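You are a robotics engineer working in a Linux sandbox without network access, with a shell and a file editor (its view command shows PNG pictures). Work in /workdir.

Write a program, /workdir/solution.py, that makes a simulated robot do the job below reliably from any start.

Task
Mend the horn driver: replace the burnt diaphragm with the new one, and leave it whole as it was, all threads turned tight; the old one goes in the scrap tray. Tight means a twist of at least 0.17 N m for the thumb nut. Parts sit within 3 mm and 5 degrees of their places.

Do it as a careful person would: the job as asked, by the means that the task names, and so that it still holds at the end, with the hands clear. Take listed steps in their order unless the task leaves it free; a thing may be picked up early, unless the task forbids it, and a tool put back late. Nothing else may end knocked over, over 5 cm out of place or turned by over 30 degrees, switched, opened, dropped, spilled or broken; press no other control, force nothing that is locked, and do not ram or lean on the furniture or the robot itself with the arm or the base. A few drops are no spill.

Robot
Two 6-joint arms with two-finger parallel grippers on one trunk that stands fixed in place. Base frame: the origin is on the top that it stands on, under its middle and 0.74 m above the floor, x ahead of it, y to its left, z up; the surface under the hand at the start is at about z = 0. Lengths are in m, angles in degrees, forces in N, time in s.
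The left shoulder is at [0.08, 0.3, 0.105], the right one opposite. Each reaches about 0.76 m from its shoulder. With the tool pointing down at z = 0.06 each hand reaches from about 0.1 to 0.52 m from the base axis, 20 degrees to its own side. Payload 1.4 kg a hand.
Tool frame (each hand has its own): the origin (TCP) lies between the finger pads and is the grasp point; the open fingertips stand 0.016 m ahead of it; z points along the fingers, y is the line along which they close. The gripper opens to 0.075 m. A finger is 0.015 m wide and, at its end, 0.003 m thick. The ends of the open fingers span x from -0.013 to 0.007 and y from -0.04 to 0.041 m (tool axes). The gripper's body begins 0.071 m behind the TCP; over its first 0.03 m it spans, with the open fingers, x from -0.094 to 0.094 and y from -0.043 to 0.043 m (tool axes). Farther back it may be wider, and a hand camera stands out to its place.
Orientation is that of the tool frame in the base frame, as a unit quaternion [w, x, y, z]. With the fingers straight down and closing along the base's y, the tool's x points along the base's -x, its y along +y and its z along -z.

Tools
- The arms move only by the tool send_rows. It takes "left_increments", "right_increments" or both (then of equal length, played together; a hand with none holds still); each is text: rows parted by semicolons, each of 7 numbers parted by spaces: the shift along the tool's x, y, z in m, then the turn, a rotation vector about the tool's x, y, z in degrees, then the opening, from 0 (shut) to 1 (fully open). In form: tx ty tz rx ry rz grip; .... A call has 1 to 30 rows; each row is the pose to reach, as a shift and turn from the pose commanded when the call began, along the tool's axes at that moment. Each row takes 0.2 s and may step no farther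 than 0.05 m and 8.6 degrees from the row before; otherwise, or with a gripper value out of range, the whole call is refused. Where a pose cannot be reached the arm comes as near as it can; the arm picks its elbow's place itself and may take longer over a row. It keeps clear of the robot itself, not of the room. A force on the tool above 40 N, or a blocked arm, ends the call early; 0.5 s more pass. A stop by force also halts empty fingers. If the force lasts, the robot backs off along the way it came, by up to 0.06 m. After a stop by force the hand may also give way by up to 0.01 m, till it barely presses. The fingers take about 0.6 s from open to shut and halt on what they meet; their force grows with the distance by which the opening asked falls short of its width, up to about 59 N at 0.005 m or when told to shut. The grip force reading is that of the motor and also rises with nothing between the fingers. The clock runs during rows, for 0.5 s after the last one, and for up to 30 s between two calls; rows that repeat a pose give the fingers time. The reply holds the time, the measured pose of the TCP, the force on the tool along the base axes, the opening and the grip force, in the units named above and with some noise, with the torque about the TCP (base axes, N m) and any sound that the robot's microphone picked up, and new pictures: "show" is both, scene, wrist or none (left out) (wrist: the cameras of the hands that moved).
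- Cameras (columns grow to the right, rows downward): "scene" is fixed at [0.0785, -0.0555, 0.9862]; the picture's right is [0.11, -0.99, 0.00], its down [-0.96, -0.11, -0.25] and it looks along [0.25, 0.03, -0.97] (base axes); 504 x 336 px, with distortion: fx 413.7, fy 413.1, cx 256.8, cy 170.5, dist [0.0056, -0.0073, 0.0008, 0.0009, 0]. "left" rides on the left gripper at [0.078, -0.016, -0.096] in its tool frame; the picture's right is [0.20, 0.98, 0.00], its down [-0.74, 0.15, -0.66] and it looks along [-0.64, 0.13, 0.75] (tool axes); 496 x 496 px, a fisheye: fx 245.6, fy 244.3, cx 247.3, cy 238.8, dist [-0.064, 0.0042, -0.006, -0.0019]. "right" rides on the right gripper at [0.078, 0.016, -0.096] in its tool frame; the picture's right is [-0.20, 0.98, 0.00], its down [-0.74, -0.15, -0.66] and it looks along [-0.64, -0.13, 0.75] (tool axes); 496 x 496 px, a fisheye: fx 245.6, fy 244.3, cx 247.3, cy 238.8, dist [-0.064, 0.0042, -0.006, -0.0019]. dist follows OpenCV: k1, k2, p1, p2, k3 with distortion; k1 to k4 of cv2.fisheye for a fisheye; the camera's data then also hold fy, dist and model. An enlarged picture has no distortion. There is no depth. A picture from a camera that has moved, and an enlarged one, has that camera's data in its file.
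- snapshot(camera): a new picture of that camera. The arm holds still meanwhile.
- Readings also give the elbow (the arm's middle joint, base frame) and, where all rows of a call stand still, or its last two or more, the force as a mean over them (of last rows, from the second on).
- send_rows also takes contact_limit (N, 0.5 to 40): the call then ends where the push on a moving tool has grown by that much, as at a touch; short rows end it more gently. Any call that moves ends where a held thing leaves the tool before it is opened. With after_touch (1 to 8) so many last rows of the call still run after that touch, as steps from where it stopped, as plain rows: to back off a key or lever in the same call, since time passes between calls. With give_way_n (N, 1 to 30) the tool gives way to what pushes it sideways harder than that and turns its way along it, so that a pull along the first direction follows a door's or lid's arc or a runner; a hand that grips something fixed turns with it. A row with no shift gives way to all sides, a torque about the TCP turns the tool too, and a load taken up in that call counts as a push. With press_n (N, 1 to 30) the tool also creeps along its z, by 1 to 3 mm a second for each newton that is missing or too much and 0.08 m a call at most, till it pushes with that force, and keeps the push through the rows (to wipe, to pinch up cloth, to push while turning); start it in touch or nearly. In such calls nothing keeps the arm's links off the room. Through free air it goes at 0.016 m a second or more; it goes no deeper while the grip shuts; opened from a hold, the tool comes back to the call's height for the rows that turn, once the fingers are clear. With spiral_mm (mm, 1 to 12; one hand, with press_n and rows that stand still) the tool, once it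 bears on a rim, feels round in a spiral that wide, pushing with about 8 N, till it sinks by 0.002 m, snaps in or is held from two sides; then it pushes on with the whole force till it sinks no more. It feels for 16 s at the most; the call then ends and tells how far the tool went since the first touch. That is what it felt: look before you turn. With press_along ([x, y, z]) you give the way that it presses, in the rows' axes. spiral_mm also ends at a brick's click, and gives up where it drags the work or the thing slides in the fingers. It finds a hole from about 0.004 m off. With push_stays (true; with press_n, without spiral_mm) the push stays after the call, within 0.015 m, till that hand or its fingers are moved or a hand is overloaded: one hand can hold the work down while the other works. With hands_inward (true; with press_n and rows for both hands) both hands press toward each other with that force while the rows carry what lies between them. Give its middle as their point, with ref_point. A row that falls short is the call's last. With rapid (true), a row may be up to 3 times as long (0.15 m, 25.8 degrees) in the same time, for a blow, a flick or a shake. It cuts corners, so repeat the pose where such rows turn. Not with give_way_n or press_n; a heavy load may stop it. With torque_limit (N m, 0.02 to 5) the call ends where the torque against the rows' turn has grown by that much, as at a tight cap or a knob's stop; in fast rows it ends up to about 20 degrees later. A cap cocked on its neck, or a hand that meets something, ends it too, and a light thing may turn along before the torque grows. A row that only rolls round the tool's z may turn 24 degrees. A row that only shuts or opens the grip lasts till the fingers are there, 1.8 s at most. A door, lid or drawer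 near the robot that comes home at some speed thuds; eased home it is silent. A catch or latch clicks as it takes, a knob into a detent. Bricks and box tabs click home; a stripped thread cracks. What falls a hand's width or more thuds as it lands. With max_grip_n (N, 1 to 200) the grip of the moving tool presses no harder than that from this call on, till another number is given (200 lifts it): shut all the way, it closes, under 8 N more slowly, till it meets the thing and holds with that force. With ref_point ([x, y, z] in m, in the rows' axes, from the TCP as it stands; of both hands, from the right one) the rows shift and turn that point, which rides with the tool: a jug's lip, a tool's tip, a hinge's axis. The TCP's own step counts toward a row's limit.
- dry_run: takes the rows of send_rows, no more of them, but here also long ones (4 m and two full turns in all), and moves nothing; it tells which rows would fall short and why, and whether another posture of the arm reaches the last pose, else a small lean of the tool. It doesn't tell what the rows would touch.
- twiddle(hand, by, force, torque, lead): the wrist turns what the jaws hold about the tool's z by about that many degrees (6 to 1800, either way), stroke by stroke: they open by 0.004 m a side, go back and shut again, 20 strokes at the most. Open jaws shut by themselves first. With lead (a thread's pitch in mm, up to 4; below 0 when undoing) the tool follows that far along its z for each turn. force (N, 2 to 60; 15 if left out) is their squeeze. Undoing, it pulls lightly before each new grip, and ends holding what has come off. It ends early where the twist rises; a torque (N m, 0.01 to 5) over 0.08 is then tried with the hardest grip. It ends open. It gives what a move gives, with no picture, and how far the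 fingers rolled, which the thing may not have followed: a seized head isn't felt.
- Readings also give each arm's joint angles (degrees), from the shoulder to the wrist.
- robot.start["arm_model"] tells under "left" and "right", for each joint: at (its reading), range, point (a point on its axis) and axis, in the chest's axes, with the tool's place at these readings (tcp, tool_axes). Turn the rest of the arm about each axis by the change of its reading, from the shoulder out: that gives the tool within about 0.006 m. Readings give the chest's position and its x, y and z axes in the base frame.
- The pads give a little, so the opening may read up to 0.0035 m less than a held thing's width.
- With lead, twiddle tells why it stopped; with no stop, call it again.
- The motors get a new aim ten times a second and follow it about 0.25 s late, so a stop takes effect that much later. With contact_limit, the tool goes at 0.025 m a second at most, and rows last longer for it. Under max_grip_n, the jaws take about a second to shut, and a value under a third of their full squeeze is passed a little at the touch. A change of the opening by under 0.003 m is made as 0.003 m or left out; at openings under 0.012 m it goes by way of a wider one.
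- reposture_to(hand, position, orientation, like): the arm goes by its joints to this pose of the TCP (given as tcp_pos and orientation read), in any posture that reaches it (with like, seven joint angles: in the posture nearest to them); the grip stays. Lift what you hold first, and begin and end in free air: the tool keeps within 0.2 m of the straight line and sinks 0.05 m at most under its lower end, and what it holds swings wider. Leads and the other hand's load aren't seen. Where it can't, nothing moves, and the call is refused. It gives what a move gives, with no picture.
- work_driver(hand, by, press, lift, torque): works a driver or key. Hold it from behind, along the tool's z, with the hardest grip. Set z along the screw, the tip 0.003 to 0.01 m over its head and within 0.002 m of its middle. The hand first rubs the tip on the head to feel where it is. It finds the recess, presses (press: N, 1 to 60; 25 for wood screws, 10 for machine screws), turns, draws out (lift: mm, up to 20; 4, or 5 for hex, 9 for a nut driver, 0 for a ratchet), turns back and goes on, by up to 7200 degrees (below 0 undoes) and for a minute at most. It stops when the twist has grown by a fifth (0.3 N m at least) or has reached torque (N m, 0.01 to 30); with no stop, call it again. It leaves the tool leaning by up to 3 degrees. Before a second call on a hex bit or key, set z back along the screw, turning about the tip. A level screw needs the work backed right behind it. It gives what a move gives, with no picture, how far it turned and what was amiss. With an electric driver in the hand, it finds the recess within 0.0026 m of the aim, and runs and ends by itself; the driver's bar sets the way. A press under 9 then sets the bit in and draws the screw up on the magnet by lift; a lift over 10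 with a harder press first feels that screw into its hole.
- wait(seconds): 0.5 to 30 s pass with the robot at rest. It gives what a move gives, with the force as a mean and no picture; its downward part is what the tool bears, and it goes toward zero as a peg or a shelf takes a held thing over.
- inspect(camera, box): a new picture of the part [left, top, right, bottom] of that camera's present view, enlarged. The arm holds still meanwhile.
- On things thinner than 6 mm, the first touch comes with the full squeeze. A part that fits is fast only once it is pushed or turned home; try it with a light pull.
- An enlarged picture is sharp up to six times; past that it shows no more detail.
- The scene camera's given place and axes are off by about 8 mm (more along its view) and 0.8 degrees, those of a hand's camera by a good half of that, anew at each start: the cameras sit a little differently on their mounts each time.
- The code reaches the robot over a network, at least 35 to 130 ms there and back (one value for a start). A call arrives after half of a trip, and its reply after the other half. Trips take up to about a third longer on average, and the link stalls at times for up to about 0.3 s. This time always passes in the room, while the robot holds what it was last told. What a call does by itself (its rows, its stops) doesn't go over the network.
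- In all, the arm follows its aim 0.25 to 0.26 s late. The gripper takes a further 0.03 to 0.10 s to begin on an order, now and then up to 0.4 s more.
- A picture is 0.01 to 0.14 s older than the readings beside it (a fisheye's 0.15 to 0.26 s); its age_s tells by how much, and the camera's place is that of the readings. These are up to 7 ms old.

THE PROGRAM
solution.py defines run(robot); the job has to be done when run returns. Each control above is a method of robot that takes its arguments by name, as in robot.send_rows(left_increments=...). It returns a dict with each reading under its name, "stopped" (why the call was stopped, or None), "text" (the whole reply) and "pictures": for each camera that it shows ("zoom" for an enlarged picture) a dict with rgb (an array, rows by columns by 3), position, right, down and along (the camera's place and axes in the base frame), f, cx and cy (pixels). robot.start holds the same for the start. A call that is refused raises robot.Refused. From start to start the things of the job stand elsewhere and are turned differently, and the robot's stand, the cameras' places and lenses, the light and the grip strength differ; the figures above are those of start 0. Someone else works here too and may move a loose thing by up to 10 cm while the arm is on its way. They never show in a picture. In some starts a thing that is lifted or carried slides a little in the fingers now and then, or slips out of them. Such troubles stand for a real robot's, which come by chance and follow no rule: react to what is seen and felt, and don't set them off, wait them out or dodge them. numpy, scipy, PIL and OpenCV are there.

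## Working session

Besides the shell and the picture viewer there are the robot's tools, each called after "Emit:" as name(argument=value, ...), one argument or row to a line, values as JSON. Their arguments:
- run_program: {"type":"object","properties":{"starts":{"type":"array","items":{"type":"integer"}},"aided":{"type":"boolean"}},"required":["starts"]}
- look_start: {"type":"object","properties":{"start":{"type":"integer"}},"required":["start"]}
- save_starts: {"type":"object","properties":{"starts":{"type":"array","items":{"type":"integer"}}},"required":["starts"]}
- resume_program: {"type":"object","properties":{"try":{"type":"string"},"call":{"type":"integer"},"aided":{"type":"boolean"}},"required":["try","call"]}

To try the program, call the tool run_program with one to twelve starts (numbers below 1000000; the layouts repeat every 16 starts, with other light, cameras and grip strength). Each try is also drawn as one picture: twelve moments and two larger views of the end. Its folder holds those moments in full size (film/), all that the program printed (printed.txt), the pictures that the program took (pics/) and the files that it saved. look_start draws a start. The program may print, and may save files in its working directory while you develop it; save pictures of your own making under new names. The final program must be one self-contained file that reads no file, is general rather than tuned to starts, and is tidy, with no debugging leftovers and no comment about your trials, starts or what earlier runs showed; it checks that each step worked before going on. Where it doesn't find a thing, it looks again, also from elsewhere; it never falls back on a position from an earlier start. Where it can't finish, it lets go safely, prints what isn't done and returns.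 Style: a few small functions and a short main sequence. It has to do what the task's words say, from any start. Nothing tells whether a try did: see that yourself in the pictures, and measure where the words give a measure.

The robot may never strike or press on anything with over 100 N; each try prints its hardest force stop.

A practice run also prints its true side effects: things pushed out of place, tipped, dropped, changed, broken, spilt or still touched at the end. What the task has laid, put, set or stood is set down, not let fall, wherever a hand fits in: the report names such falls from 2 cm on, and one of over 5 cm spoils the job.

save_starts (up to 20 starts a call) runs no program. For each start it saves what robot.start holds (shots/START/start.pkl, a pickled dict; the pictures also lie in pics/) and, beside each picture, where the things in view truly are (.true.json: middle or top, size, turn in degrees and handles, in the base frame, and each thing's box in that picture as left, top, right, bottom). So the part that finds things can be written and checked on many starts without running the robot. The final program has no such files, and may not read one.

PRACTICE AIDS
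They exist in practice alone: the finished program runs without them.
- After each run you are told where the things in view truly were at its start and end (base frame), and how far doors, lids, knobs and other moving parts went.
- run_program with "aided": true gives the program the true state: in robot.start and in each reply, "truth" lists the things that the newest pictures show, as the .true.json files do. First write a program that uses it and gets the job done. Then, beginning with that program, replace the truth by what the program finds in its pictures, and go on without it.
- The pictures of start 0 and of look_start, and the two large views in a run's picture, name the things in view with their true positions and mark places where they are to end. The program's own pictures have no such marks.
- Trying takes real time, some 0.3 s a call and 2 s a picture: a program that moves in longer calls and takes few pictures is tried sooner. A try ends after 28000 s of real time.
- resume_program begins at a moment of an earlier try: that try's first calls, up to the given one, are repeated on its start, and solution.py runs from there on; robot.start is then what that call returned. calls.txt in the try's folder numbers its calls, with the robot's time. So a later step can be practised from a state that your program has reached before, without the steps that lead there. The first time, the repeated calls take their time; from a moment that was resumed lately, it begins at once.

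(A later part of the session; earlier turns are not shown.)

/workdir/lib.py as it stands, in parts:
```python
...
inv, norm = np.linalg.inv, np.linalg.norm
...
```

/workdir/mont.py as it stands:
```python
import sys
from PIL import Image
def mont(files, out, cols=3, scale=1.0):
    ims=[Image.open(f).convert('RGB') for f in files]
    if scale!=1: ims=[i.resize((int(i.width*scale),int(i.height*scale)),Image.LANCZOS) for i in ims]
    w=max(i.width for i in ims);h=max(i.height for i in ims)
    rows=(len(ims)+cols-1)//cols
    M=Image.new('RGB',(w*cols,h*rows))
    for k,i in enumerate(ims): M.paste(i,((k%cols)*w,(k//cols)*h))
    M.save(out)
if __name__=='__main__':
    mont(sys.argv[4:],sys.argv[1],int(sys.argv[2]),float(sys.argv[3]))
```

```bash
cd /workdir && sed -n '/STEP 2/,/STEP 3/p' runs/031_start15/trace.txt | grep -v "note\|RECOV\|grip 42" | cut -c1-135; sed -n '/STEP 2/,/STEP 3/p' runs/031_start11/trace.txt | grep -v "note\|RECOV\|grip 42" | head -50| cut -c1-135; R=runs/031_start9; python3 mont.py v/a.png 4 1 $R/f012.jpg $R/f013.jpg $R/f015.jpg $R/f022.jpg
```

```text
  38   51 == STEP 2 take_off thumb nut 1
  38   51  plan thumb nut 1 l turn 0 lean 8 [392.5 20.8 76.0] t0.0 y11.4
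  44   63   sight l f11 0.68 [2.0 4.2 0.2] [-0.02  0.16  0.02]
  45   63   fit thumb nut 1 on the driver f12 0.86 d[0.1 0.4 0.7] [392.6 21.3 76.7] t0.4 y11.5
  51   73   stroke 90 1.2 [-0.9 -0.1 1.5] l [390.7 19.8 99.4] F[-0.6 -1.2  0.1] Tz-0.02 w23.8 
  53   79   stroke 90 1.7 [-1.0 0.1 1.6] l [390.6 19.9 99.5] F[-1.4  0.3 -1.1] Tz-0.04 w23.8 
  55   85   stroke 90 2.2 [-0.7 0.9 1.9] l [390.9 20.6 99.8] F[-0.2  0.6 -0.8] Tz-0.07 w23.8 
  57   91   stroke 90 2.7 [-1.1 1.4 1.7] l [390.6 21.2 99.6] F[-0.5 -0.2 -0.5] Tz-0.02 w23.8 
  59   97   stroke 90 3.2 [-1.5 -0.0 3.0] l [390.1 19.7 100.9] F[ 0.2 -0.4  0.9] Tz-0.09 w23.5 
  61  103   stroke 90 3.7 [-0.1 1.3 4.0] l [391.4 21.0 101.9] F[ 4.  -4.1  1. ] Tz-0.06 w23.5 
  63  109   stroke 90 4.2 [-1.4 0.3 3.3] l [390.2 20.1 101.2] F[-1.4  0.4  0.3] Tz-0.07 w23.5 
  65  115   stroke 90 4.7 [0.2 1.2 5.2] l [391.7 21.0 103.1] F[ 4.  -3.   0.9] Tz-0.05 w23.1 
  67  121   stroke 90 5.0 [-0.4 0.2 6.0] l [391.1 20.1 103.9] F[ 3.  -1.4  0.8] Tz-0.04 w23.1 
  69  127   stroke 90 5.0 [-0.3 1.2 5.7] l [391.2 20.8 103.6] F[ 1.7 -0.3  0.1] Tz-0.06 w23.1 
  71  133   stroke 90 5.0 [-0.8 0.9 6.4] l [390.7 20.6 104.3] F[-1.3  0.8  0.2] Tz-0.04 w22.8 
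  73  139   stroke 90 5.0 [-0.7 1.0 5.7] l [390.8 20.7 103.6] F[-0.2 -0.6 -0.7] Tz-0.05 w22.8 
  75  145   stroke 90 5.0 [-1.4 -0.0 5.6] l [390.1 19.8 103.5] F[ 3.4 -2.4  1.3] Tz-0.01 w22.8 
  77  152   stroke 90 5.0 [-2.6 -1.2 5.2] l [389.0 18.5 103.1] F[ 1.  -1.8 -0.6] Tz-0.04 w23.5 
  80  155   sight l f13 0.68 [0.6 0.3 -0.1] [-0.06 -0.08 -0.07]
  83  158   grip 18 l [391.7 21.0 102.0] F[-2.4  1.4  0.1] Tz-0.02 w23.1 
  84  159  MISHAP the thumb nut 1 does not come loose
  90  166  plan thumb nut 1 l turn 0 lean 12 [392.5 20.8 82.2] t0.0 y11.4
  96  171   sight l f14 0.67 [-0.1 0.0 -0.8] [-0.16  0.09  0.1 ]
  97  171   fit thumb nut 1 on the driver f15 0.76 d[0.1 0.5 0.6] [392.6 21.4 82.8] t0.4 y19.2
 102  180   STOP l [381.7 9.8 108.1] F[-1.2 -2.7  1.8] Tz-0.07 w17.7 stopped in row 11 (left hand): the held thing left the tool; the c
 102  180  MISHAP the left hand was stopped: stopped in row 11 (left hand): the held thing left the tool; the commanded pose is now the
 108  187  plan thumb nut 1 l turn 0 lean 12 [392.5 20.8 82.8] t0.0 y11.4
 114  196   sight l f16 0.66 [-1.0 -1.4 0.2] [0.17 0.04 0.22]
 115  196   fit thumb nut 1 on the driver f17 0.14 None
 116  196   fit thumb nut 1 on the driver f18 0.62 d[-0.2 0.1 1.0] [392.3 21.0 83.8] t19.2 y5.8
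 116  196  plan thumb nut 1 l turn 27 lean 16 [392.3 21.0 83.8] t19.2 y5.8
 122  205   fit thumb nut 1 on the bench f22 0.83 d[-1.3 -1.4 -0.3] [391.1 19.6 83.5] t19.7 y3.4
 125  209   grip 18 l [393.0 25.0 102.4] F[ 2.6 -0.8  1. ] Tz-0.01 w22.8 
 129  213   fit thumb nut 1 in the hand f23 0.86 d[-0.0 0.2 0.1] [390.9 18.5 103.6] t19.3 y3.7
 129  213   held [2.4 0.3 19.3] [-15.37  -0.45] l [392.8 23.7 122.3] F[-1.   0.9 -1.2] Tz0.03 w22.8 
 133  218  set_down [182.0 40.0 12.0] t0.0 y-42.3
 136  222   fit thumb nut 1 in the hand f24 0.79 d[-0.1 -0.1 -0.2] [181.8 39.9 40.9] t0.1 y-42.7
 136  222   held [2.4 0.3 19.4] [-15.54  -0.41] l [180.5 42.5 60.3] F[ 0.5 -1.3 -0.4] Tz0.01 w22.8 
 141  227   lower 0.6 from [0.2 -0.2 9.0] to [-0.7 -0.2 0.6] l [180.0 42.4 32.0] F[-0.4  1.6  9.2] Tz-0.03 w22.8 
 143  229   grip 36 l [179.3 42.0 32.8] F[ 0.7  0.6 -0.6] Tz0.00 w35.7 
 146  232   fit thumb nut 1 on the bench f25 0.65 d[-0.3 -0.4 0.7] [181.0 39.4 13.3] t0.1 y-42.7
 146  232 == CP 2 call 146
 146  232 == STEP 3 take_off thumb nut 2
  39   53 == STEP 2 take_off thumb nut 1
  39   53  plan thumb nut 1 l turn 0 lean 20 [391.9 -74.8 76.0] t0.0 y-6.6
  45   66   sight l f14 0.74 [2.1 2.3 0.6] [-0.16  0.02  0.11]
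  46   66   fit thumb nut 1 on the driver f15 0.66 d[0.2 0.3 0.3] [392.1 -74.6 76.3] t0.2 y-6.5
  51   74   stroke 55 0.6 [1.2 0.7 7.2] l [389.4 -74.5 104.6] F[-2.1  4.2  0.5] Tz-0.05 w24.1 
  53   78   stroke 55 0.9 [-0.0 0.4 2.5] l [388.5 -74.8 100.0] F[ 0.6 -1.5  3.3] Tz-0.07 w22.7 
  55   83   stroke 55 1.2 [2.0 -0.4 5.7] l [390.3 -75.5 103.0] F[ 1.1 -0.3  3.8] Tz-0.04 w23.7 
  57   88   stroke 55 1.5 [0.2 0.5 3.9] l [388.7 -74.8 101.2] F[ 2.7 -2.1  3.8] Tz-0.03 w24.1 
  59   92   stroke 55 1.8 [-0.2 0.8 1.8] l [388.4 -74.3 99.2] F[0.8 0.3 0. ] Tz-0.06 w22.7 
  61   97   stroke 55 2.1 [-0.5 0.8 3.4] l [388.1 -74.4 100.8] F[ 1.1 -2.1  4. ] Tz0.03 w23.7 
  63  101   stroke 55 2.4 [0.1 0.4 2.7] l [388.6 -74.8 100.1] F[0.6 1.5 0.7] Tz-0.05 w23.9 
  65  106   stroke 55 2.7 [-0.3 0.3 2.9] l [388.2 -74.9 100.3] F[-0.9  3.5 -0.4] Tz-0.02 w22.7 
  67  110   stroke 55 3.0 [-1.0 0.6 0.7] l [387.7 -74.8 98.2] F[ 2.1 -1.9  2.1] Tz-0.05 w23.5 
  69  115   stroke 55 3.3 [1.3 -1.4 7.2] l [389.7 -76.4 104.6] F[-1.1  3.2 -0.4] Tz-0.08 w24.1 
  71  119   stroke 55 3.6 [1.2 0.4 9.1] l [389.5 -74.7 106.4] F[0.4 0.  2.9] Tz-0.07 w22.6 
  73  124   stroke 55 3.8 [0.3 1.3 6.0] l [388.8 -73.9 103.4] F[-0.3  1.4  0.7] Tz-0.01 w23.7 
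  75  129   stroke 55 4.1 [1.6 -0.3 12.4] l [389.8 -75.3 109.7] F[-2.5  1.6  2.6] Tz-0.08 w23.9 
  77  134   stroke 55 4.4 [-0.4 -0.0 1.2] l [388.4 -75.2 98.6] F[ 1.4 -1.8  3.1] Tz-0.06 w22.7 
  79  138   stroke 55 4.7 [1.5 -0.0 1.2] l [390.1 -75.3 98.6] F[-13.3  13.6   0. ] Tz0.02 w22.9 
  81  144   stroke 55 5.0 [2.7 -0.3 7.2] l [391.0 -75.4 104.5] F[-18.4  21.9   2.3] Tz0.06 w22.6 
  83  148   stroke 55 5.0 [1.0 0.0 6.8] l [389.5 -75.1 104.2] F[-10.   12.5  -0.1] Tz0.08 w22.6 
  85  153   stroke 55 5.0 [-0.5 -1.4 3.3] l [388.1 -76.5 100.7] F[-0.9  1.  -0.1] Tz-0.06 w23.9 
  87  158   stroke 55 5.0 [4.5 -2.9 13.6] l [392.6 -77.7 111.0] F[-10.   11.6   0.9] Tz0.06 w23.9 
  89  162   stroke 55 5.0 [3.5 -1.3 5.6] l [391.8 -76.2 103.0] F[-0.4  2.1  1.3] Tz-0.07 w22.6 
  91  166   stroke 55 5.0 [5.4 -3.9 5.3] l [393.6 -78.8 102.7] F[-15.2  17.   -0.3] Tz0.09 w22.9 
  93  171   stroke 55 5.0 [-8.4 -0.3 -0.4] l [380.9 -75.6 97.1] F[-0.6  1.7  0. ] Tz-0.19 w22.5 
  95  176   stroke 55 5.0 [-3.4 -4.2 -3.2] l [385.5 -79.4 94.3] F[-19.6  21.8  -2.8] Tz0.24 w22.5 
  97  181   STOP l [378.4 -75.3 105.1] F[0.  0.1 0.2] Tz-0.03 w17.5 stopped in row 7 (left hand): the held thing left the tool; the com
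  97  181  MISHAP the left hand was stopped: stopped in row 7 (left hand): the held thing left the tool; the commanded pose is now the 
 103  188  plan thumb nut 1 l turn 0 lean 20 [391.9 -74.8 76.3] t0.0 y-6.6
 111  196   sight l f20 0.76 [-10.4 5.2 0.4] [-3.12 -0.04 -9.09]
 112  196   fit thumb nut 1 on the driver f21 0.88 d[0.2 0.1 5.9] [392.1 -74.8 82.2] t0.1 y9.4
 120  210   STOP l [405.8 -80.0 110.9] F[-0.1  0.5 -1.3] Tz0.01 w17.8 stopped in row 5 (left hand): the held thing left the tool; the c
 120  210  MISHAP the left hand was stopped: stopped in row 5 (left hand): the held thing left the tool; the commanded pose is now the 
 126  217  plan thumb nut 1 l turn 0 lean 24 [391.9 -74.8 82.2] t0.0 y-6.6
 132  224   sight l f22 0.73 [-0.1 0.8 -0.6] [-0.53 -0.18  0.1 ]
 133  224   fit thumb nut 1 on the driver f23 0.89 d[0.2 0.1 0.0] [392.1 -74.7 82.2] t0.2 y-19.1
 137  231   stroke 55 5.0 [2.2 -0.2 7.2] l [390.1 -75.4 104.3] F[-0.5  2.1  0.5] Tz-0.24 w22.6 
 139  235   stroke 55 5.0 [1.5 -2.6 11.9] l [389.2 -77.5 109.0] F[0.6 0.4 1.2] Tz-0.10 w22.6 
 141  240   stroke 55 5.0 [-0.8 0.1 1.7] l [387.4 -75.2 98.9] F[-0.6  3.1  0. ] Tz-0.16 w22.7 
 143  245   stroke 55 5.0 [-9.1 1.5 -2.0] l [379.7 -73.9 95.3] F[-1.2  0.6  2. ] Tz-0.21 w22.5 
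 145  249   stroke 55 5.0 [-1.4 -1.4 0.2] l [386.8 -76.5 97.4] F[-0.4  0.9 -0.2] Tz-0.05 w22.7 
 148  252   sight l f24 0.77 [0.4 0.6 0.2] [ 0.05 -0.23  0.01]
 151  256   grip 18 l [389.2 -71.6 104.9] F[ 0.1  1.  -1.4] Tz0.01 w23.4 
 155  259   fit thumb nut 1 in the hand f25 0.84 d[1.1 -0.4 3.4] [393.5 -75.2 107.8] t2.9 y1.9
 155  259   held [3.3 0.4 20.7] [-21.36  -0.47] l [389.3 -71.4 128.0] F[-2.2  2.  -2. ] Tz0.01 w22.7 
 158  264  set_down [294.0 140.0 12.0] t0.0 y15.8
 161  267   fit thumb nut 1 in the hand f26 0.63 d[-0.0 0.0 -0.2] [293.7 139.8 39.8] t0.2 y15.2
 161  267   held [3.2 0.4 20.9] [-21.36  -0.45] l [289.6 142.3 60.4] F[-0.4  0.5  0.1] Tz-0.02 w22.7 
 165  272   lower 4.1 from [-0.8 0.3 7.3] to [0.2 -0.2 4.1] l [290.1 142.3 36.7] F[-1.6  1.  10.1] Tz-0.01 w22.7 
```

View /workdir/v/a.png

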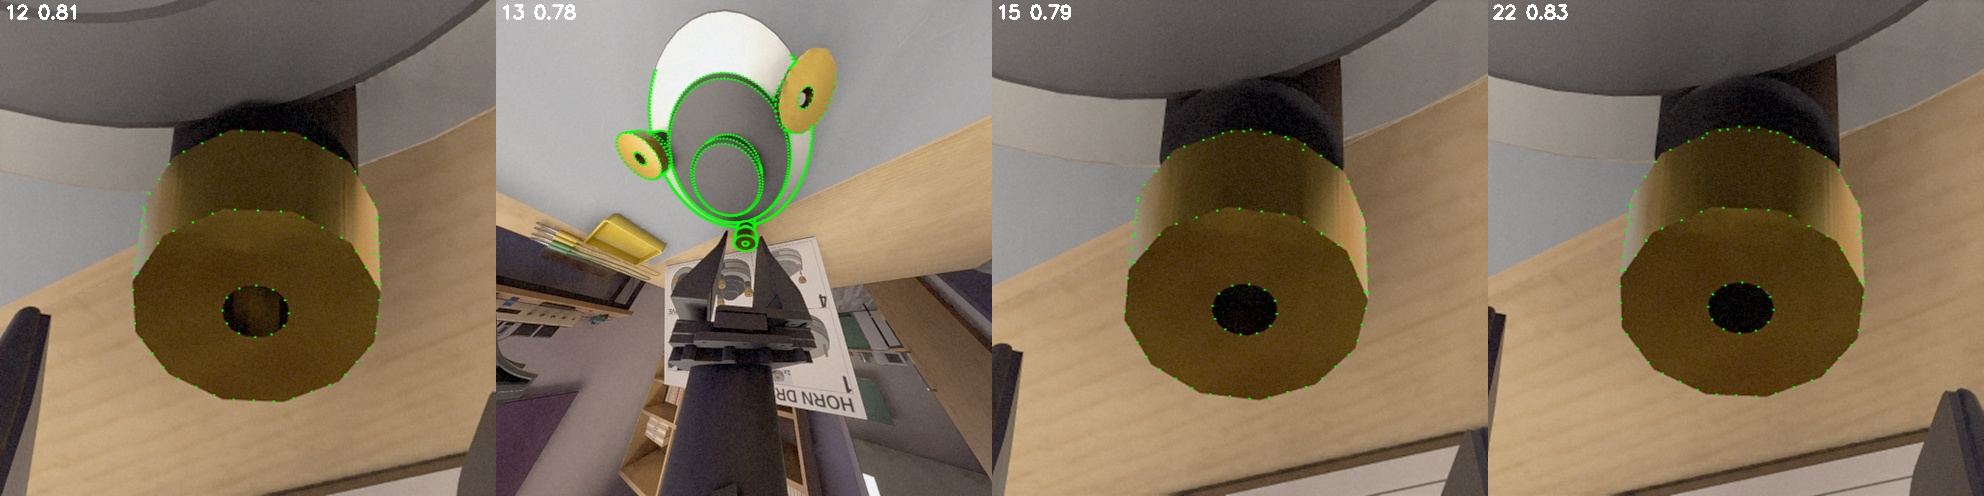

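```bash
cd /workdir && cat > t54.py <<'EOF'
import glob,re,sys,numpy as np
for d in sorted(sum([glob.glob('runs/%s*'%a) for a in sys.argv[1:]],[])):
    s=open(d+'/trace.txt').read()
    for k in (2,3,4):
        if 'STEP %d '%k not in s: continue
        t=s[s.index('STEP %d '%k):]; t=t[:min([t.index(x) for x in ('== CP','MISHAP') if x in t])]
        st=re.findall(r'stroke (\S+) \S+ \[(\S+) (\S+) (\S+)\].*F\[(.*)\] Tz(\S+) w(\S+)',t)
        p=re.findall(r'plan thumb nut \d (\S+) turn (\S+) lean (\S+) \[(\S+) (\S+)',t)[0]
        sh=np.array([80,300 if p[0]=='l' else -300])
        print(d[5:].replace('_start','/').ljust(6),p[0],p[2].rjust(2),'%3.0f'%np.hypot(*(np.array(p[3:],float)-sh)),st[0][0],'Fmax%3.0f'%max(np.linalg.norm(np.array(x[4].split(),float)) for x in st),' '.join('%4s/%5s'%(x[3],x[5]) for x in st[-5:]),'' if 'in the hand' in t else 'FAIL')
EOF
python3 t54.py 030 031 | sort -k4 -n
```

```text
030/4  r  0 227 90 Fmax  4  5.9/-0.05  6.3/-0.07  6.3/-0.04  4.7/-0.01  4.8/-0.02 
031/5  r  0 230 90 Fmax  4  6.5/-0.05  7.3/-0.02  5.7/-0.03  6.3/-0.03  6.4/-0.02 
030/5  r  0 231 90 Fmax  5  6.1/-0.05  6.8/-0.02  5.9/ 0.02  5.8/-0.01  5.9/-0.02 
030/2  r  0 245 90 Fmax  4  4.8/-0.05  5.3/-0.07  4.8/-0.01  5.5/-0.02  5.0/-0.04 
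031/14 r  0 279 90 Fmax  3  5.0/-0.04  5.4/-0.04  4.9/-0.02  5.3/-0.02  4.4/-0.01 
031/6  r  0 282 90 Fmax  5  5.4/-0.06  5.9/-0.02  5.6/-0.03  5.8/-0.02  6.2/-0.07 
030/3  r  0 297 90 Fmax  5  7.3/-0.03  6.2/-0.02  5.9/ 0.00  5.5/ 0.02  6.4/-0.03 
031/10 l  0 299 90 Fmax  3  3.4/-0.06  3.2/-0.03  3.6/-0.01  3.3/ 0.03  3.4/-0.05 
030/0  r  0 300 90 Fmax  4  6.9/-0.05  6.7/-0.04  7.4/ 0.00  6.8/-0.02  6.2/-0.01 
031/10 r  0 304 90 Fmax  5  7.5/-0.01  6.7/-0.05  7.0/-0.04  5.8/-0.02  6.3/ 0.02 
031/13 r  0 305 90 Fmax  5  5.6/-0.06  6.5/ 0.00  5.8/-0.04  6.3/-0.04  5.6/ 0.00 
030/5  r  0 306 90 Fmax  5  7.6/-0.04  7.1/-0.07  6.8/-0.06  6.8/-0.02  8.0/-0.07 
031/5  r  0 306 90 Fmax  4  7.4/-0.08  7.6/-0.04  7.3/-0.01  6.7/-0.02  7.6/-0.05 
031/8  r  0 314 90 Fmax  4  5.1/-0.06  5.8/-0.05  5.1/ 0.02  5.1/ 0.01  4.9/-0.02 
030/0  l  0 315 90 Fmax  3  5.7/ 0.00  5.6/-0.05  6.0/-0.03  5.1/-0.02  5.5/-0.03 
030/1  r  0 318 90 Fmax  4  4.7/ 0.00  6.8/-0.09  6.1/-0.01  6.6/-0.04  5.7/ 0.00 
030/4  r  0 318 90 Fmax  4  4.2/-0.01  5.4/-0.03  5.1/-0.08  4.8/ 0.02  5.3/-0.03 
030/4  r  0 319 90 Fmax  5  4.6/-0.08  4.7/-0.03  4.9/-0.05  5.3/-0.01  5.1/-0.03 
030/2  r  4 324 90 Fmax  4  4.5/-0.04  4.9/-0.04  4.6/ 0.01  4.8/-0.07  4.9/-0.06 
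031/15 l  0 329 90 Fmax  4  5.3/-0.05  4.5/ 0.01  4.7/-0.02  4.7/-0.05  5.0/-0.02 
030/5  r  0 330 90 Fmax  5  7.2/-0.02  5.8/-0.04  6.6/-0.03  5.7/-0.07  6.7/ 0.01 
031/5  r  0 330 90 Fmax  5  7.6/-0.02  6.5/-0.04  7.2/-0.06  6.0/-0.03  8.0/-0.05 
031/6  r  0 333 90 Fmax  4  5.7/-0.06  6.2/-0.01  6.0/-0.02  6.6/-0.02  5.9/-0.03 
031/12 r  0 336 90 Fmax  5  6.2/-0.05  7.6/ 0.03  5.9/-0.04  6.8/-0.05  5.7/-0.01 
030/1  l  0 340 90 Fmax  5  2.6/-0.04  3.6/ 0.00  3.9/ 0.01  4.9/-0.02  3.6/-0.03 
030/2  r  4 343 90 Fmax  4  5.5/-0.07  4.9/ 0.00  4.8/-0.03  4.6/-0.01  5.1/-0.01 
031/7  r  0 344 90 Fmax  5  7.3/-0.06  7.4/-0.03  7.5/-0.02  7.4/-0.04  7.5/-0.04 
031/15 r  4 348 90 Fmax  6  4.9/-0.04  7.1/-0.04  6.5/-0.02  7.2/-0.03  6.5/ 0.00 
031/14 l  0 362 90 Fmax  4  3.9/-0.06  3.6/-0.09  4.2/-0.02  3.5/ 0.00  4.3/-0.02 
031/7  l  8 368 90 Fmax  5  3.6/-0.04  3.7/-0.05  4.3/ 0.01  4.3/-0.01  3.7/-0.02 
031/13 r  8 381 90 Fmax  5  5.1/-0.02  5.1/-0.05  6.3/-0.03  6.4/-0.02  6.1/ 0.00 
031/6  r  4 382 90 Fmax  6  8.7/-0.05  8.2/-0.05  9.1/-0.05  9.4/-0.02  9.5/-0.02 
031/8  l  8 382 90 Fmax  5  6.0/-0.07  6.8/-0.06  6.2/ 0.01  6.6/ 0.02  7.4/-0.03 
030/3  r  4 383 90 Fmax  6  6.8/-0.07  6.5/-0.05  6.7/-0.05  6.8/-0.02  6.6/-0.01 
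031/10 r  4 388 90 Fmax  5  6.6/-0.05  6.1/-0.03  5.9/-0.04  5.5/-0.02  5.9/-0.03 
031/8  r  8 388 90 Fmax  5  5.1/-0.02  6.2/-0.04  6.4/-0.04  6.0/ 0.01  5.8/-0.03 
030/3  l  8 389 90 Fmax  4  4.6/-0.03  3.7/-0.05  4.4/ 0.01  4.4/ 0.02  3.8/-0.06 
031/11 l  4 391 90 Fmax  6  4.7/-0.04  4.1/-0.04  4.8/-0.06  4.5/ 0.00  4.7/-0.07 FAIL
030/0  r 12 397 75 Fmax  6  2.1/-0.08  1.8/-0.04  1.4/ 0.01  0.8/-0.01  2.2/ 0.03 
031/12 l  8 397 90 Fmax  7  5.8/-0.03  6.2/-0.06  5.5/-0.01  5.6/-0.04  5.6/-0.03 
031/12 r  8 398 90 Fmax  5  8.3/-0.04  8.0/-0.02  6.5/-0.01  6.8/-0.02  6.4/-0.02 
031/13 r  8 404 90 Fmax  5  5.6/-0.04  6.1/-0.05  6.9/ 0.01  7.0/-0.02  7.1/-0.02 
031/9  l  8 413 90 Fmax  6  4.8/-0.03  4.2/-0.07  6.3/ 0.01  6.5/-0.46  6.9/-0.47 FAIL
031/15 l  8 419 90 Fmax  6  5.7/-0.06  6.4/-0.04  5.7/-0.05  5.6/-0.01  5.2/-0.04 FAIL
030/1  l 12 436 80 Fmax  6  4.5/-0.01  6.0/-0.08  6.6/-0.01  4.1/-0.04  3.3/ 0.00 
031/7  r 12 442 90 Fmax  6  5.2/-0.04  5.2/-0.07  4.8/-0.02  5.2/ 0.00  5.9/-0.02 
031/14 l 16 457 70 Fmax  7  4.4/-0.01  4.1/-0.03  3.6/ 0.00  3.7/-0.05  5.4/-0.02 
031/11 l 20 488 55 Fmax 29 13.6/ 0.06  5.6/-0.07  5.3/ 0.09 -0.4/-0.19 -3.2/ 0.24 FAIL
```

```bash
cd /workdir && ls && wc -l src/* && cat src/g_job.py
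```

```text
dev
ed.py
hough.py
lib.py
mk.sh
mont.py
o1.txt
o2.txt
pics
res.sh
rows.pkl
runs
shots
solution.py
src
src_old
start0
sub.py
summ.py
t1.py
t10.py
t11.py
t12.py
t13.py
t14.py
t15.py
t2.py
t20.py
t21.py
t22.py
t23.py
t24.py
t25.py
t26.py
t27.py
t28.py
t29.py
t3.py
t30.py
t31.py
t4.py
t40.py
t41.py
t42.py
t43.py
t44.py
t45.py
t46.py
t47.py
t48.py
t49.py
t5.py
t50.py
t51.py
t52.py
t53.py
t54.py
t6.py
t7.py
t8.py
t9.py
tab.py
v
wide_set.pkl
   98 src/a_geo.py
   57 src/b_parts.py
  201 src/c_vis.py
  211 src/d_arm.py
   61 src/dbg.py
  190 src/e_bench.py
  160 src/f_move.py
  350 src/g_job.py
 1328 total


# ---------------------------------------------------------------- handling

def reach(bench, thing, goal):
    """Brings open fingers round a thing; gives the hand and the grip."""
    for _ in range(4):
        if thing.where == LOST:
            find(bench, thing)
        (hand, grip), before = choose_grip(bench, thing, goal), thing.pose
        go(bench, hand, raised(before @ grip, .04))
        hand.grip(thing.opening)
        hand.step(raised(before @ grip, thing.top - thing.height + .016), pace=.012)
        bench.locate(hand, thing)
        if apart(before, thing.pose) < .012 and norm(before[:3, 2] - thing.pose[:3, 2]) < .09:
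            break
    else:
        raise Mishap(f'the {thing.name} does not stay put')
    if thing is not bench.cover:
        thing.pose = thing.pose @ spin(heading((inv(thing.pose) @ before)[:, 0]))
    T = thing.pose @ grip
    hand.settle(raised(T, thing.top - thing.height + .010), .002)
    hand.settle(T)
    return hand, grip


def lift(bench, hand, thing, pull=.02):
    """Shuts the fingers on a thing, and lifts it once a light pull has shown that it is loose."""
    hand.grip(thing.width - .006, thing.squeeze)
    if not -.004 < hand.width - thing.width < .003:
        raise Mishap(f'the fingers did not meet the {thing.name}')
    start = hand.pose
    for height in np.arange(.008, pull + .001, .004):
        hand.step(raised(start, height), free=False)
        if hand.pose[2, 3] - start[2, 3] > .0025:
            break
    else:
        raise Mishap(f'the {thing.name} does not come loose')
    hand.load, hand.held, thing.where = thing, inv(start) @ thing.pose, IN_HAND
    hand.step(raised(start, thing.entry + .008), pace=.005)
    bench.feel(hand)


def release(bench, hand):
    """Lets go of a load that something bears, and draws the fingers up off it."""
    thing, T = hand.load, hand.pose
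    hand.step(T, free=False)
    hand.grip(min(thing.opening, thing.width + .012), thing.squeeze)
    hand.load = None
    bench.note(thing, T @ hand.held)
    hand.step(raised(T, thing.top - thing.height + .016))


def set_down(bench, hand, place):
    """Sets a load down at a place that the hand is over, and checks that it stands there."""
    thing = hand.load
    hand.step(raised(place @ inv(hand.held), .03), pace=.012)
    bench.feel(hand)
    T = place @ inv(hand.held)
    hand.settle(raised(T, .009), .002)
    if hand.lower(T) > .006:
        raise Mishap(f'something is in the way of the {thing.name}')
    release(bench, hand)
    bench.locate(hand, thing)


def park(bench, hand):
    """Sets a load down on the bare mat."""
    for _ in range(3):
        place = parking(bench, hand, hand.load, inv(hand.held))[1]
        if place is None:
            break
        go(bench, hand, place @ inv(hand.held))
        bench.overview(hand)
        if bench.bare[norm(PLAN - place[:2, 3], axis=2) < hand.load.radius].mean() > .95:
            return set_down(bench, hand, place)
    raise Mishap(f'there is no room for the {hand.load.name}')


def grip_to_park(bench, thing):
    """A hand and a grip with which a thing can be taken and parked, and the place for it."""
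    options = [(score, hand, grip, *parking(bench, hand, thing, grip)) for score, hand, grip in grips(bench, thing)]
    options = [(score + bonus, hand, grip, place) for score, hand, grip, bonus, place in options if place is not None]
    if not options:
        raise Mishap(f'no hand can take the {thing.name}')
    return best(options)[1:]


def choose_grip(bench, thing, goal):
    """A hand and a grip with which a thing can be put at the pose goal(), or else be parked."""
    options = grips(bench, thing, goal()) if goal else []
    return best(options)[1:] if options else grip_to_park(bench, thing)[:2]


def take(bench, thing, goal=None):
    """Takes a thing up so that it can be put at the pose goal(), or else parked; gives the hand that holds it."""
    for hand in bench.hands:
        if hand.load is thing:
            return hand
    hand, grip = reach(bench, thing, goal)
    threaded = thing in bench.nuts and thing.where == ON_DRIVER
    if threaded:
        run_off(bench, hand, thing, grip)
    lift(bench, hand, thing, .008 if threaded else .02)
    return hand


def bring(bench, thing, goal):
    """Brings a thing over the pose goal(), by way of the mat if no grip serves at both ends; gives the hand and that pose."""
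    for _ in range(5):
        hand = take(bench, thing, goal)
        if thing is bench.cover:
            merit, place = ease(bench, hand, thing, goal(), inv(hand.held)), goal()
        else:
            merit, place = best_way(bench, hand, thing, goal(), inv(hand.held))
        if merit > 0 and tilt(hand.held) > 150:
            go(bench, hand, raised(place @ inv(hand.held), thing.entry + .01))
            return hand, place
        park(bench, hand)
    raise Mishap(f'the {thing.name} cannot be brought to its place')


def work_in(hand, T):
    """Lowers a load onto its guides, with a widening wiggle where it catches; tells whether it came to rest."""
    height, home = hand.lower(T), hand.load.rest + .0025
    for radius in np.arange(.002, .0075, .001):
        if height < home:
            break
        hand.wiggle(raised(T, height - .0025), radius)
        if hand.pose[2, 3] - T[2, 3] < height - .0012:
            height = hand.lower(T)
    return height < home


def insert(bench, thing):
    """Brings a thing to its seat and lowers it onto its guides till it rests; gives the hand, which still holds it."""
    hand, place = bring(bench, thing, lambda: bench.driver @ thing.seat)
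    place = inv(bench.driver) @ place
    for x, y, turn in ((0, 0, 0), (0, 0, 0), (1, 1, 1), (-1, -1, -1), (1, -1, -1), (-1, 1, 1)):
        for _ in range(4):
            bench.sight(hand)
            bench.feel(hand)
            T = shift(.001 * x, .001 * y) @ bench.driver @ place @ spin(turn) @ inv(hand.held)
            hover = raised(T, thing.entry + .004)
            off = hand.error(hover)
            if apart(hand.pose, hover) > .004:
                hand.step(raised(hover, .006))
            hand.settle(hover, .0008)
            if off < .0025:
                break
        if work_in(hand, T):
            return hand
        hand.step(raised(hover, .002), pace=.004)
    raise Mishap(f'the {thing.name} does not go onto its seat')


# ---------------------------------------------------------------- threads

TIGHT = .36  # N m over the wrist's own drag: twice what is asked, since the reading is coarse


class Wrench:
    """A hand at a nut on its stud, which it turns stroke by stroke about the stud's axis."""

    def __init__(self, bench, hand, nut, grip):
        self.hand, self.nut, self.grip, self.seat = hand, nut, grip, bench.driver @ nut.seat
        self.ahead = hand.arm.bearing(self.seat) - heading(-(self.seat @ grip)[:, 0])
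        self.low, self.high = (sign * next((a for a in range(90, 20, -5) if self.can(sign * a)), 20) for sign in (-1, 1))

    def tool(self, turn, rise):
        return raised(self.seat, rise) @ spin(self.ahead + turn) @ self.grip

    def can(self, turn):
        return min(self.hand.margin(self.tool(turn, rise)) for rise in (0, THREAD)) > 2

    @property
    def turn(self):
        return wrap(heading((inv(self.tool(0, 0) @ inv(self.grip)) @ self.hand.goal @ inv(self.grip))[:, 0]))

    @property
    def twist(self):
        return self.hand.reading('wrist_torque')[2]

    def stroke(self, turn, rise, shut, **options):
        """Shuts or opens the fingers, then swings to a turn and a height; tells whether the twist ended that early."""
        hand = self.hand
        start = (self.turn, (hand.goal @ inv(self.grip))[2, 3] - self.seat[2, 3])
        n = int(abs(turn - start[0]) / (20 if options.get('rapid') else 6.5)) + 1
        way = [hand.aim] + [hand.joints_for(self.tool(*at)) for at in np.linspace(start, (turn, rise), n + 1)[1:]]
        stopped = hand.play(way, self.nut.width + (-.006 if shut else .012), free=not shut, **options)
        if stopped and 'torque' not in stopped:
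            raise Mishap(f'the {hand.side} hand was stopped: {stopped}')
        return bool(stopped)

    def wind_up(self, drag):
        """Turns on in small steps after the twist has risen; tells whether the nut is then tight."""
        start = self.turn
        while self.turn > max(self.low - 8, start - 45):
            self.hand.step(self.seat @ spin(-3) @ inv(self.seat) @ self.hand.goal, free=False)
            if self.twist > drag + TIGHT:
                return True
        return False


def run_off(bench, hand, nut, grip):
    """Turns a nut till it lies loose on its stud, and leaves the open fingers round it."""
    wrench = Wrench(bench, hand, nut, grip)
    rise = min(THREAD, nut.pose[2, 3] - wrench.seat[2, 3])
    while rise < THREAD + 1.3 * PITCH:
        wrench.stroke(wrench.low, min(rise, .005), False, rapid=True)
        rise += PITCH * (wrench.high - wrench.low) / 360
        wrench.stroke(wrench.high, min(rise, .005), True, rapid=True)
    wrench.stroke(0, .005, False, rapid=True)
    nut.pose = raised(wrench.seat, THREAD) @ spin(wrench.ahead)
    bench.sight(hand)
    hand.settle(nut.pose @ grip)


def run_on(bench, hand, nut, grip):
    """Turns a nut that is on its stud down till it is tight, and draws the fingers up off it."""
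    wrench = Wrench(bench, hand, nut, grip)
    rise, tight, drags = nut.pose[2, 3] - wrench.seat[2, 3], False, [.1]
    while not tight and rise > -3 * PITCH:
        wrench.stroke(wrench.high, max(rise, 0), False, rapid=True)
        rise -= PITCH * (wrench.high - wrench.low) / 360
        stopped = wrench.stroke(wrench.low, max(rise, 0) - .002, True, torque_limit=.15)
        if stopped or wrench.twist > np.median(drags) + .15:
            tight = wrench.wind_up(np.median(drags))
        else:
            drags.append(wrench.twist)
    hand.grip(nut.width + .012)
    wrench.stroke(0, .002, False, rapid=True)
    hand.step(wrench.tool(0, .022))
    nut.pose = wrench.seat
    return tight


# ---------------------------------------------------------------- the job

def survey(bench, _):
    for hand in bench.hands:
        hand.travel(hand.home)
    for hand, view in tour(bench):
        for thing in (bench.new, bench.tray):
            if thing.where == LOST:
                bench.spot(hand, thing, view)
    if not all(hand.sightings for hand in bench.hands):
        raise Mishap('the driver is nowhere to be seen')
    for thing in (bench.new, bench.tray):
        if thing.where == LOST:
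            find(bench, thing)
    bench.reserved = [(grip_to_park(bench, bench.cover)[2], bench.cover.radius)]


def take_off(bench, thing):
    if thing.where == LOST:
        find(bench, thing)
    if thing.where != ON_BENCH or apart(thing.pose, bench.driver) < .1:
        park(bench, take(bench, thing))


def scrap(bench, thing):
    def goal():
        return raised(bench.tray.pose, TRAY_FLOOR)

    def in_tray():
        return thing.where == ON_BENCH and apart(thing.pose, bench.tray.pose) < .03

    if thing.where == LOST:
        find(bench, thing)
    if not in_tray():
        take(bench, thing, goal)
        find(bench, bench.tray)
        set_down(bench, *bring(bench, thing, goal))
    find(bench, bench.tray)
    if not in_tray():
        raise Mishap(f'the {thing.name} is not in the tray')


def check_seated(bench, hand, thing):
    bench.locate(hand, thing)
    if thing.where != ON_DRIVER or thing.pose[2, 3] - (bench.driver @ thing.seat)[2, 3] > .002:
        raise Mishap(f'the {thing.name} is not down on its seat')
    thing.pose = bench.driver @ thing.seat


def put_on(bench, thing):
    hand = insert(bench, thing)
    release(bench, hand)
    check_seated(bench, hand, thing)


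def screw_on(bench, nut):
    hand = insert(bench, nut)
    grip = inv(hand.held)
    hand.load, nut.where, nut.pose = None, ON_DRIVER, raised(bench.driver @ nut.seat, THREAD)
    tight = run_on(bench, hand, nut, grip)
    check_seated(bench, hand, nut)
    if not tight:
        raise Mishap(f'the {nut.name} does not get tight')


def recover(bench):
    """Frees the hands after a mishap; one that still has its load keeps it."""
    for hand in bench.hands:
        hand.reply, hand.moving = bench.robot.wait(seconds=1), False
        hand.play([hand.joints], free=False)
        if hand.load and hand.width < hand.load.width - .004:
            hand.load.where, hand.load.pose, hand.load = LOST, hand.pose @ hand.held, None
        elif hand.load is None and hand.opening < hand.width + .002:
            hand.play([hand.aim], min(WIDEST, hand.width + .012), free=False)


def attempt(bench, step, thing):
    for left in range(5, -1, -1):
        try:
            return step(bench, thing)
        except Mishap as mishap:
            print(f'{mishap}; {"trying again" if left else "giving up"}')
            recover(bench)
            if not left:
                raise


def withdraw(bench):
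    """Sets down whatever is still held, and takes the hands clear."""
    for hand in bench.hands:
        for step in [lambda: hand.load and park(bench, hand), lambda: cross(bench, hand, hand.home)]:
            try:
                step()
            except Mishap as mishap:
                print(mishap)


def run(robot):
    bench = Bench(robot)
    steps = [('find the driver, the new diaphragm and the tray', survey, None)]
    steps += [(f'take off the {thing.name}', take_off, thing) for thing in (*bench.nuts, bench.cover)]
    steps += [('scrap the burnt diaphragm', scrap, bench.old)]
    steps += [(f'put on the {thing.name}', put_on, thing) for thing in (bench.new, bench.cover)]
    steps += [(f'tighten the {nut.name}', screw_on, nut) for nut in bench.nuts]
    try:
        while steps:
            attempt(bench, *steps[0][1:])
            steps.pop(0)
    except Mishap:
        print('Not done: ' + '; '.join(step[0] for step in steps))
    withdraw(bench)
    if not steps:
        print('The driver is mended.')
```

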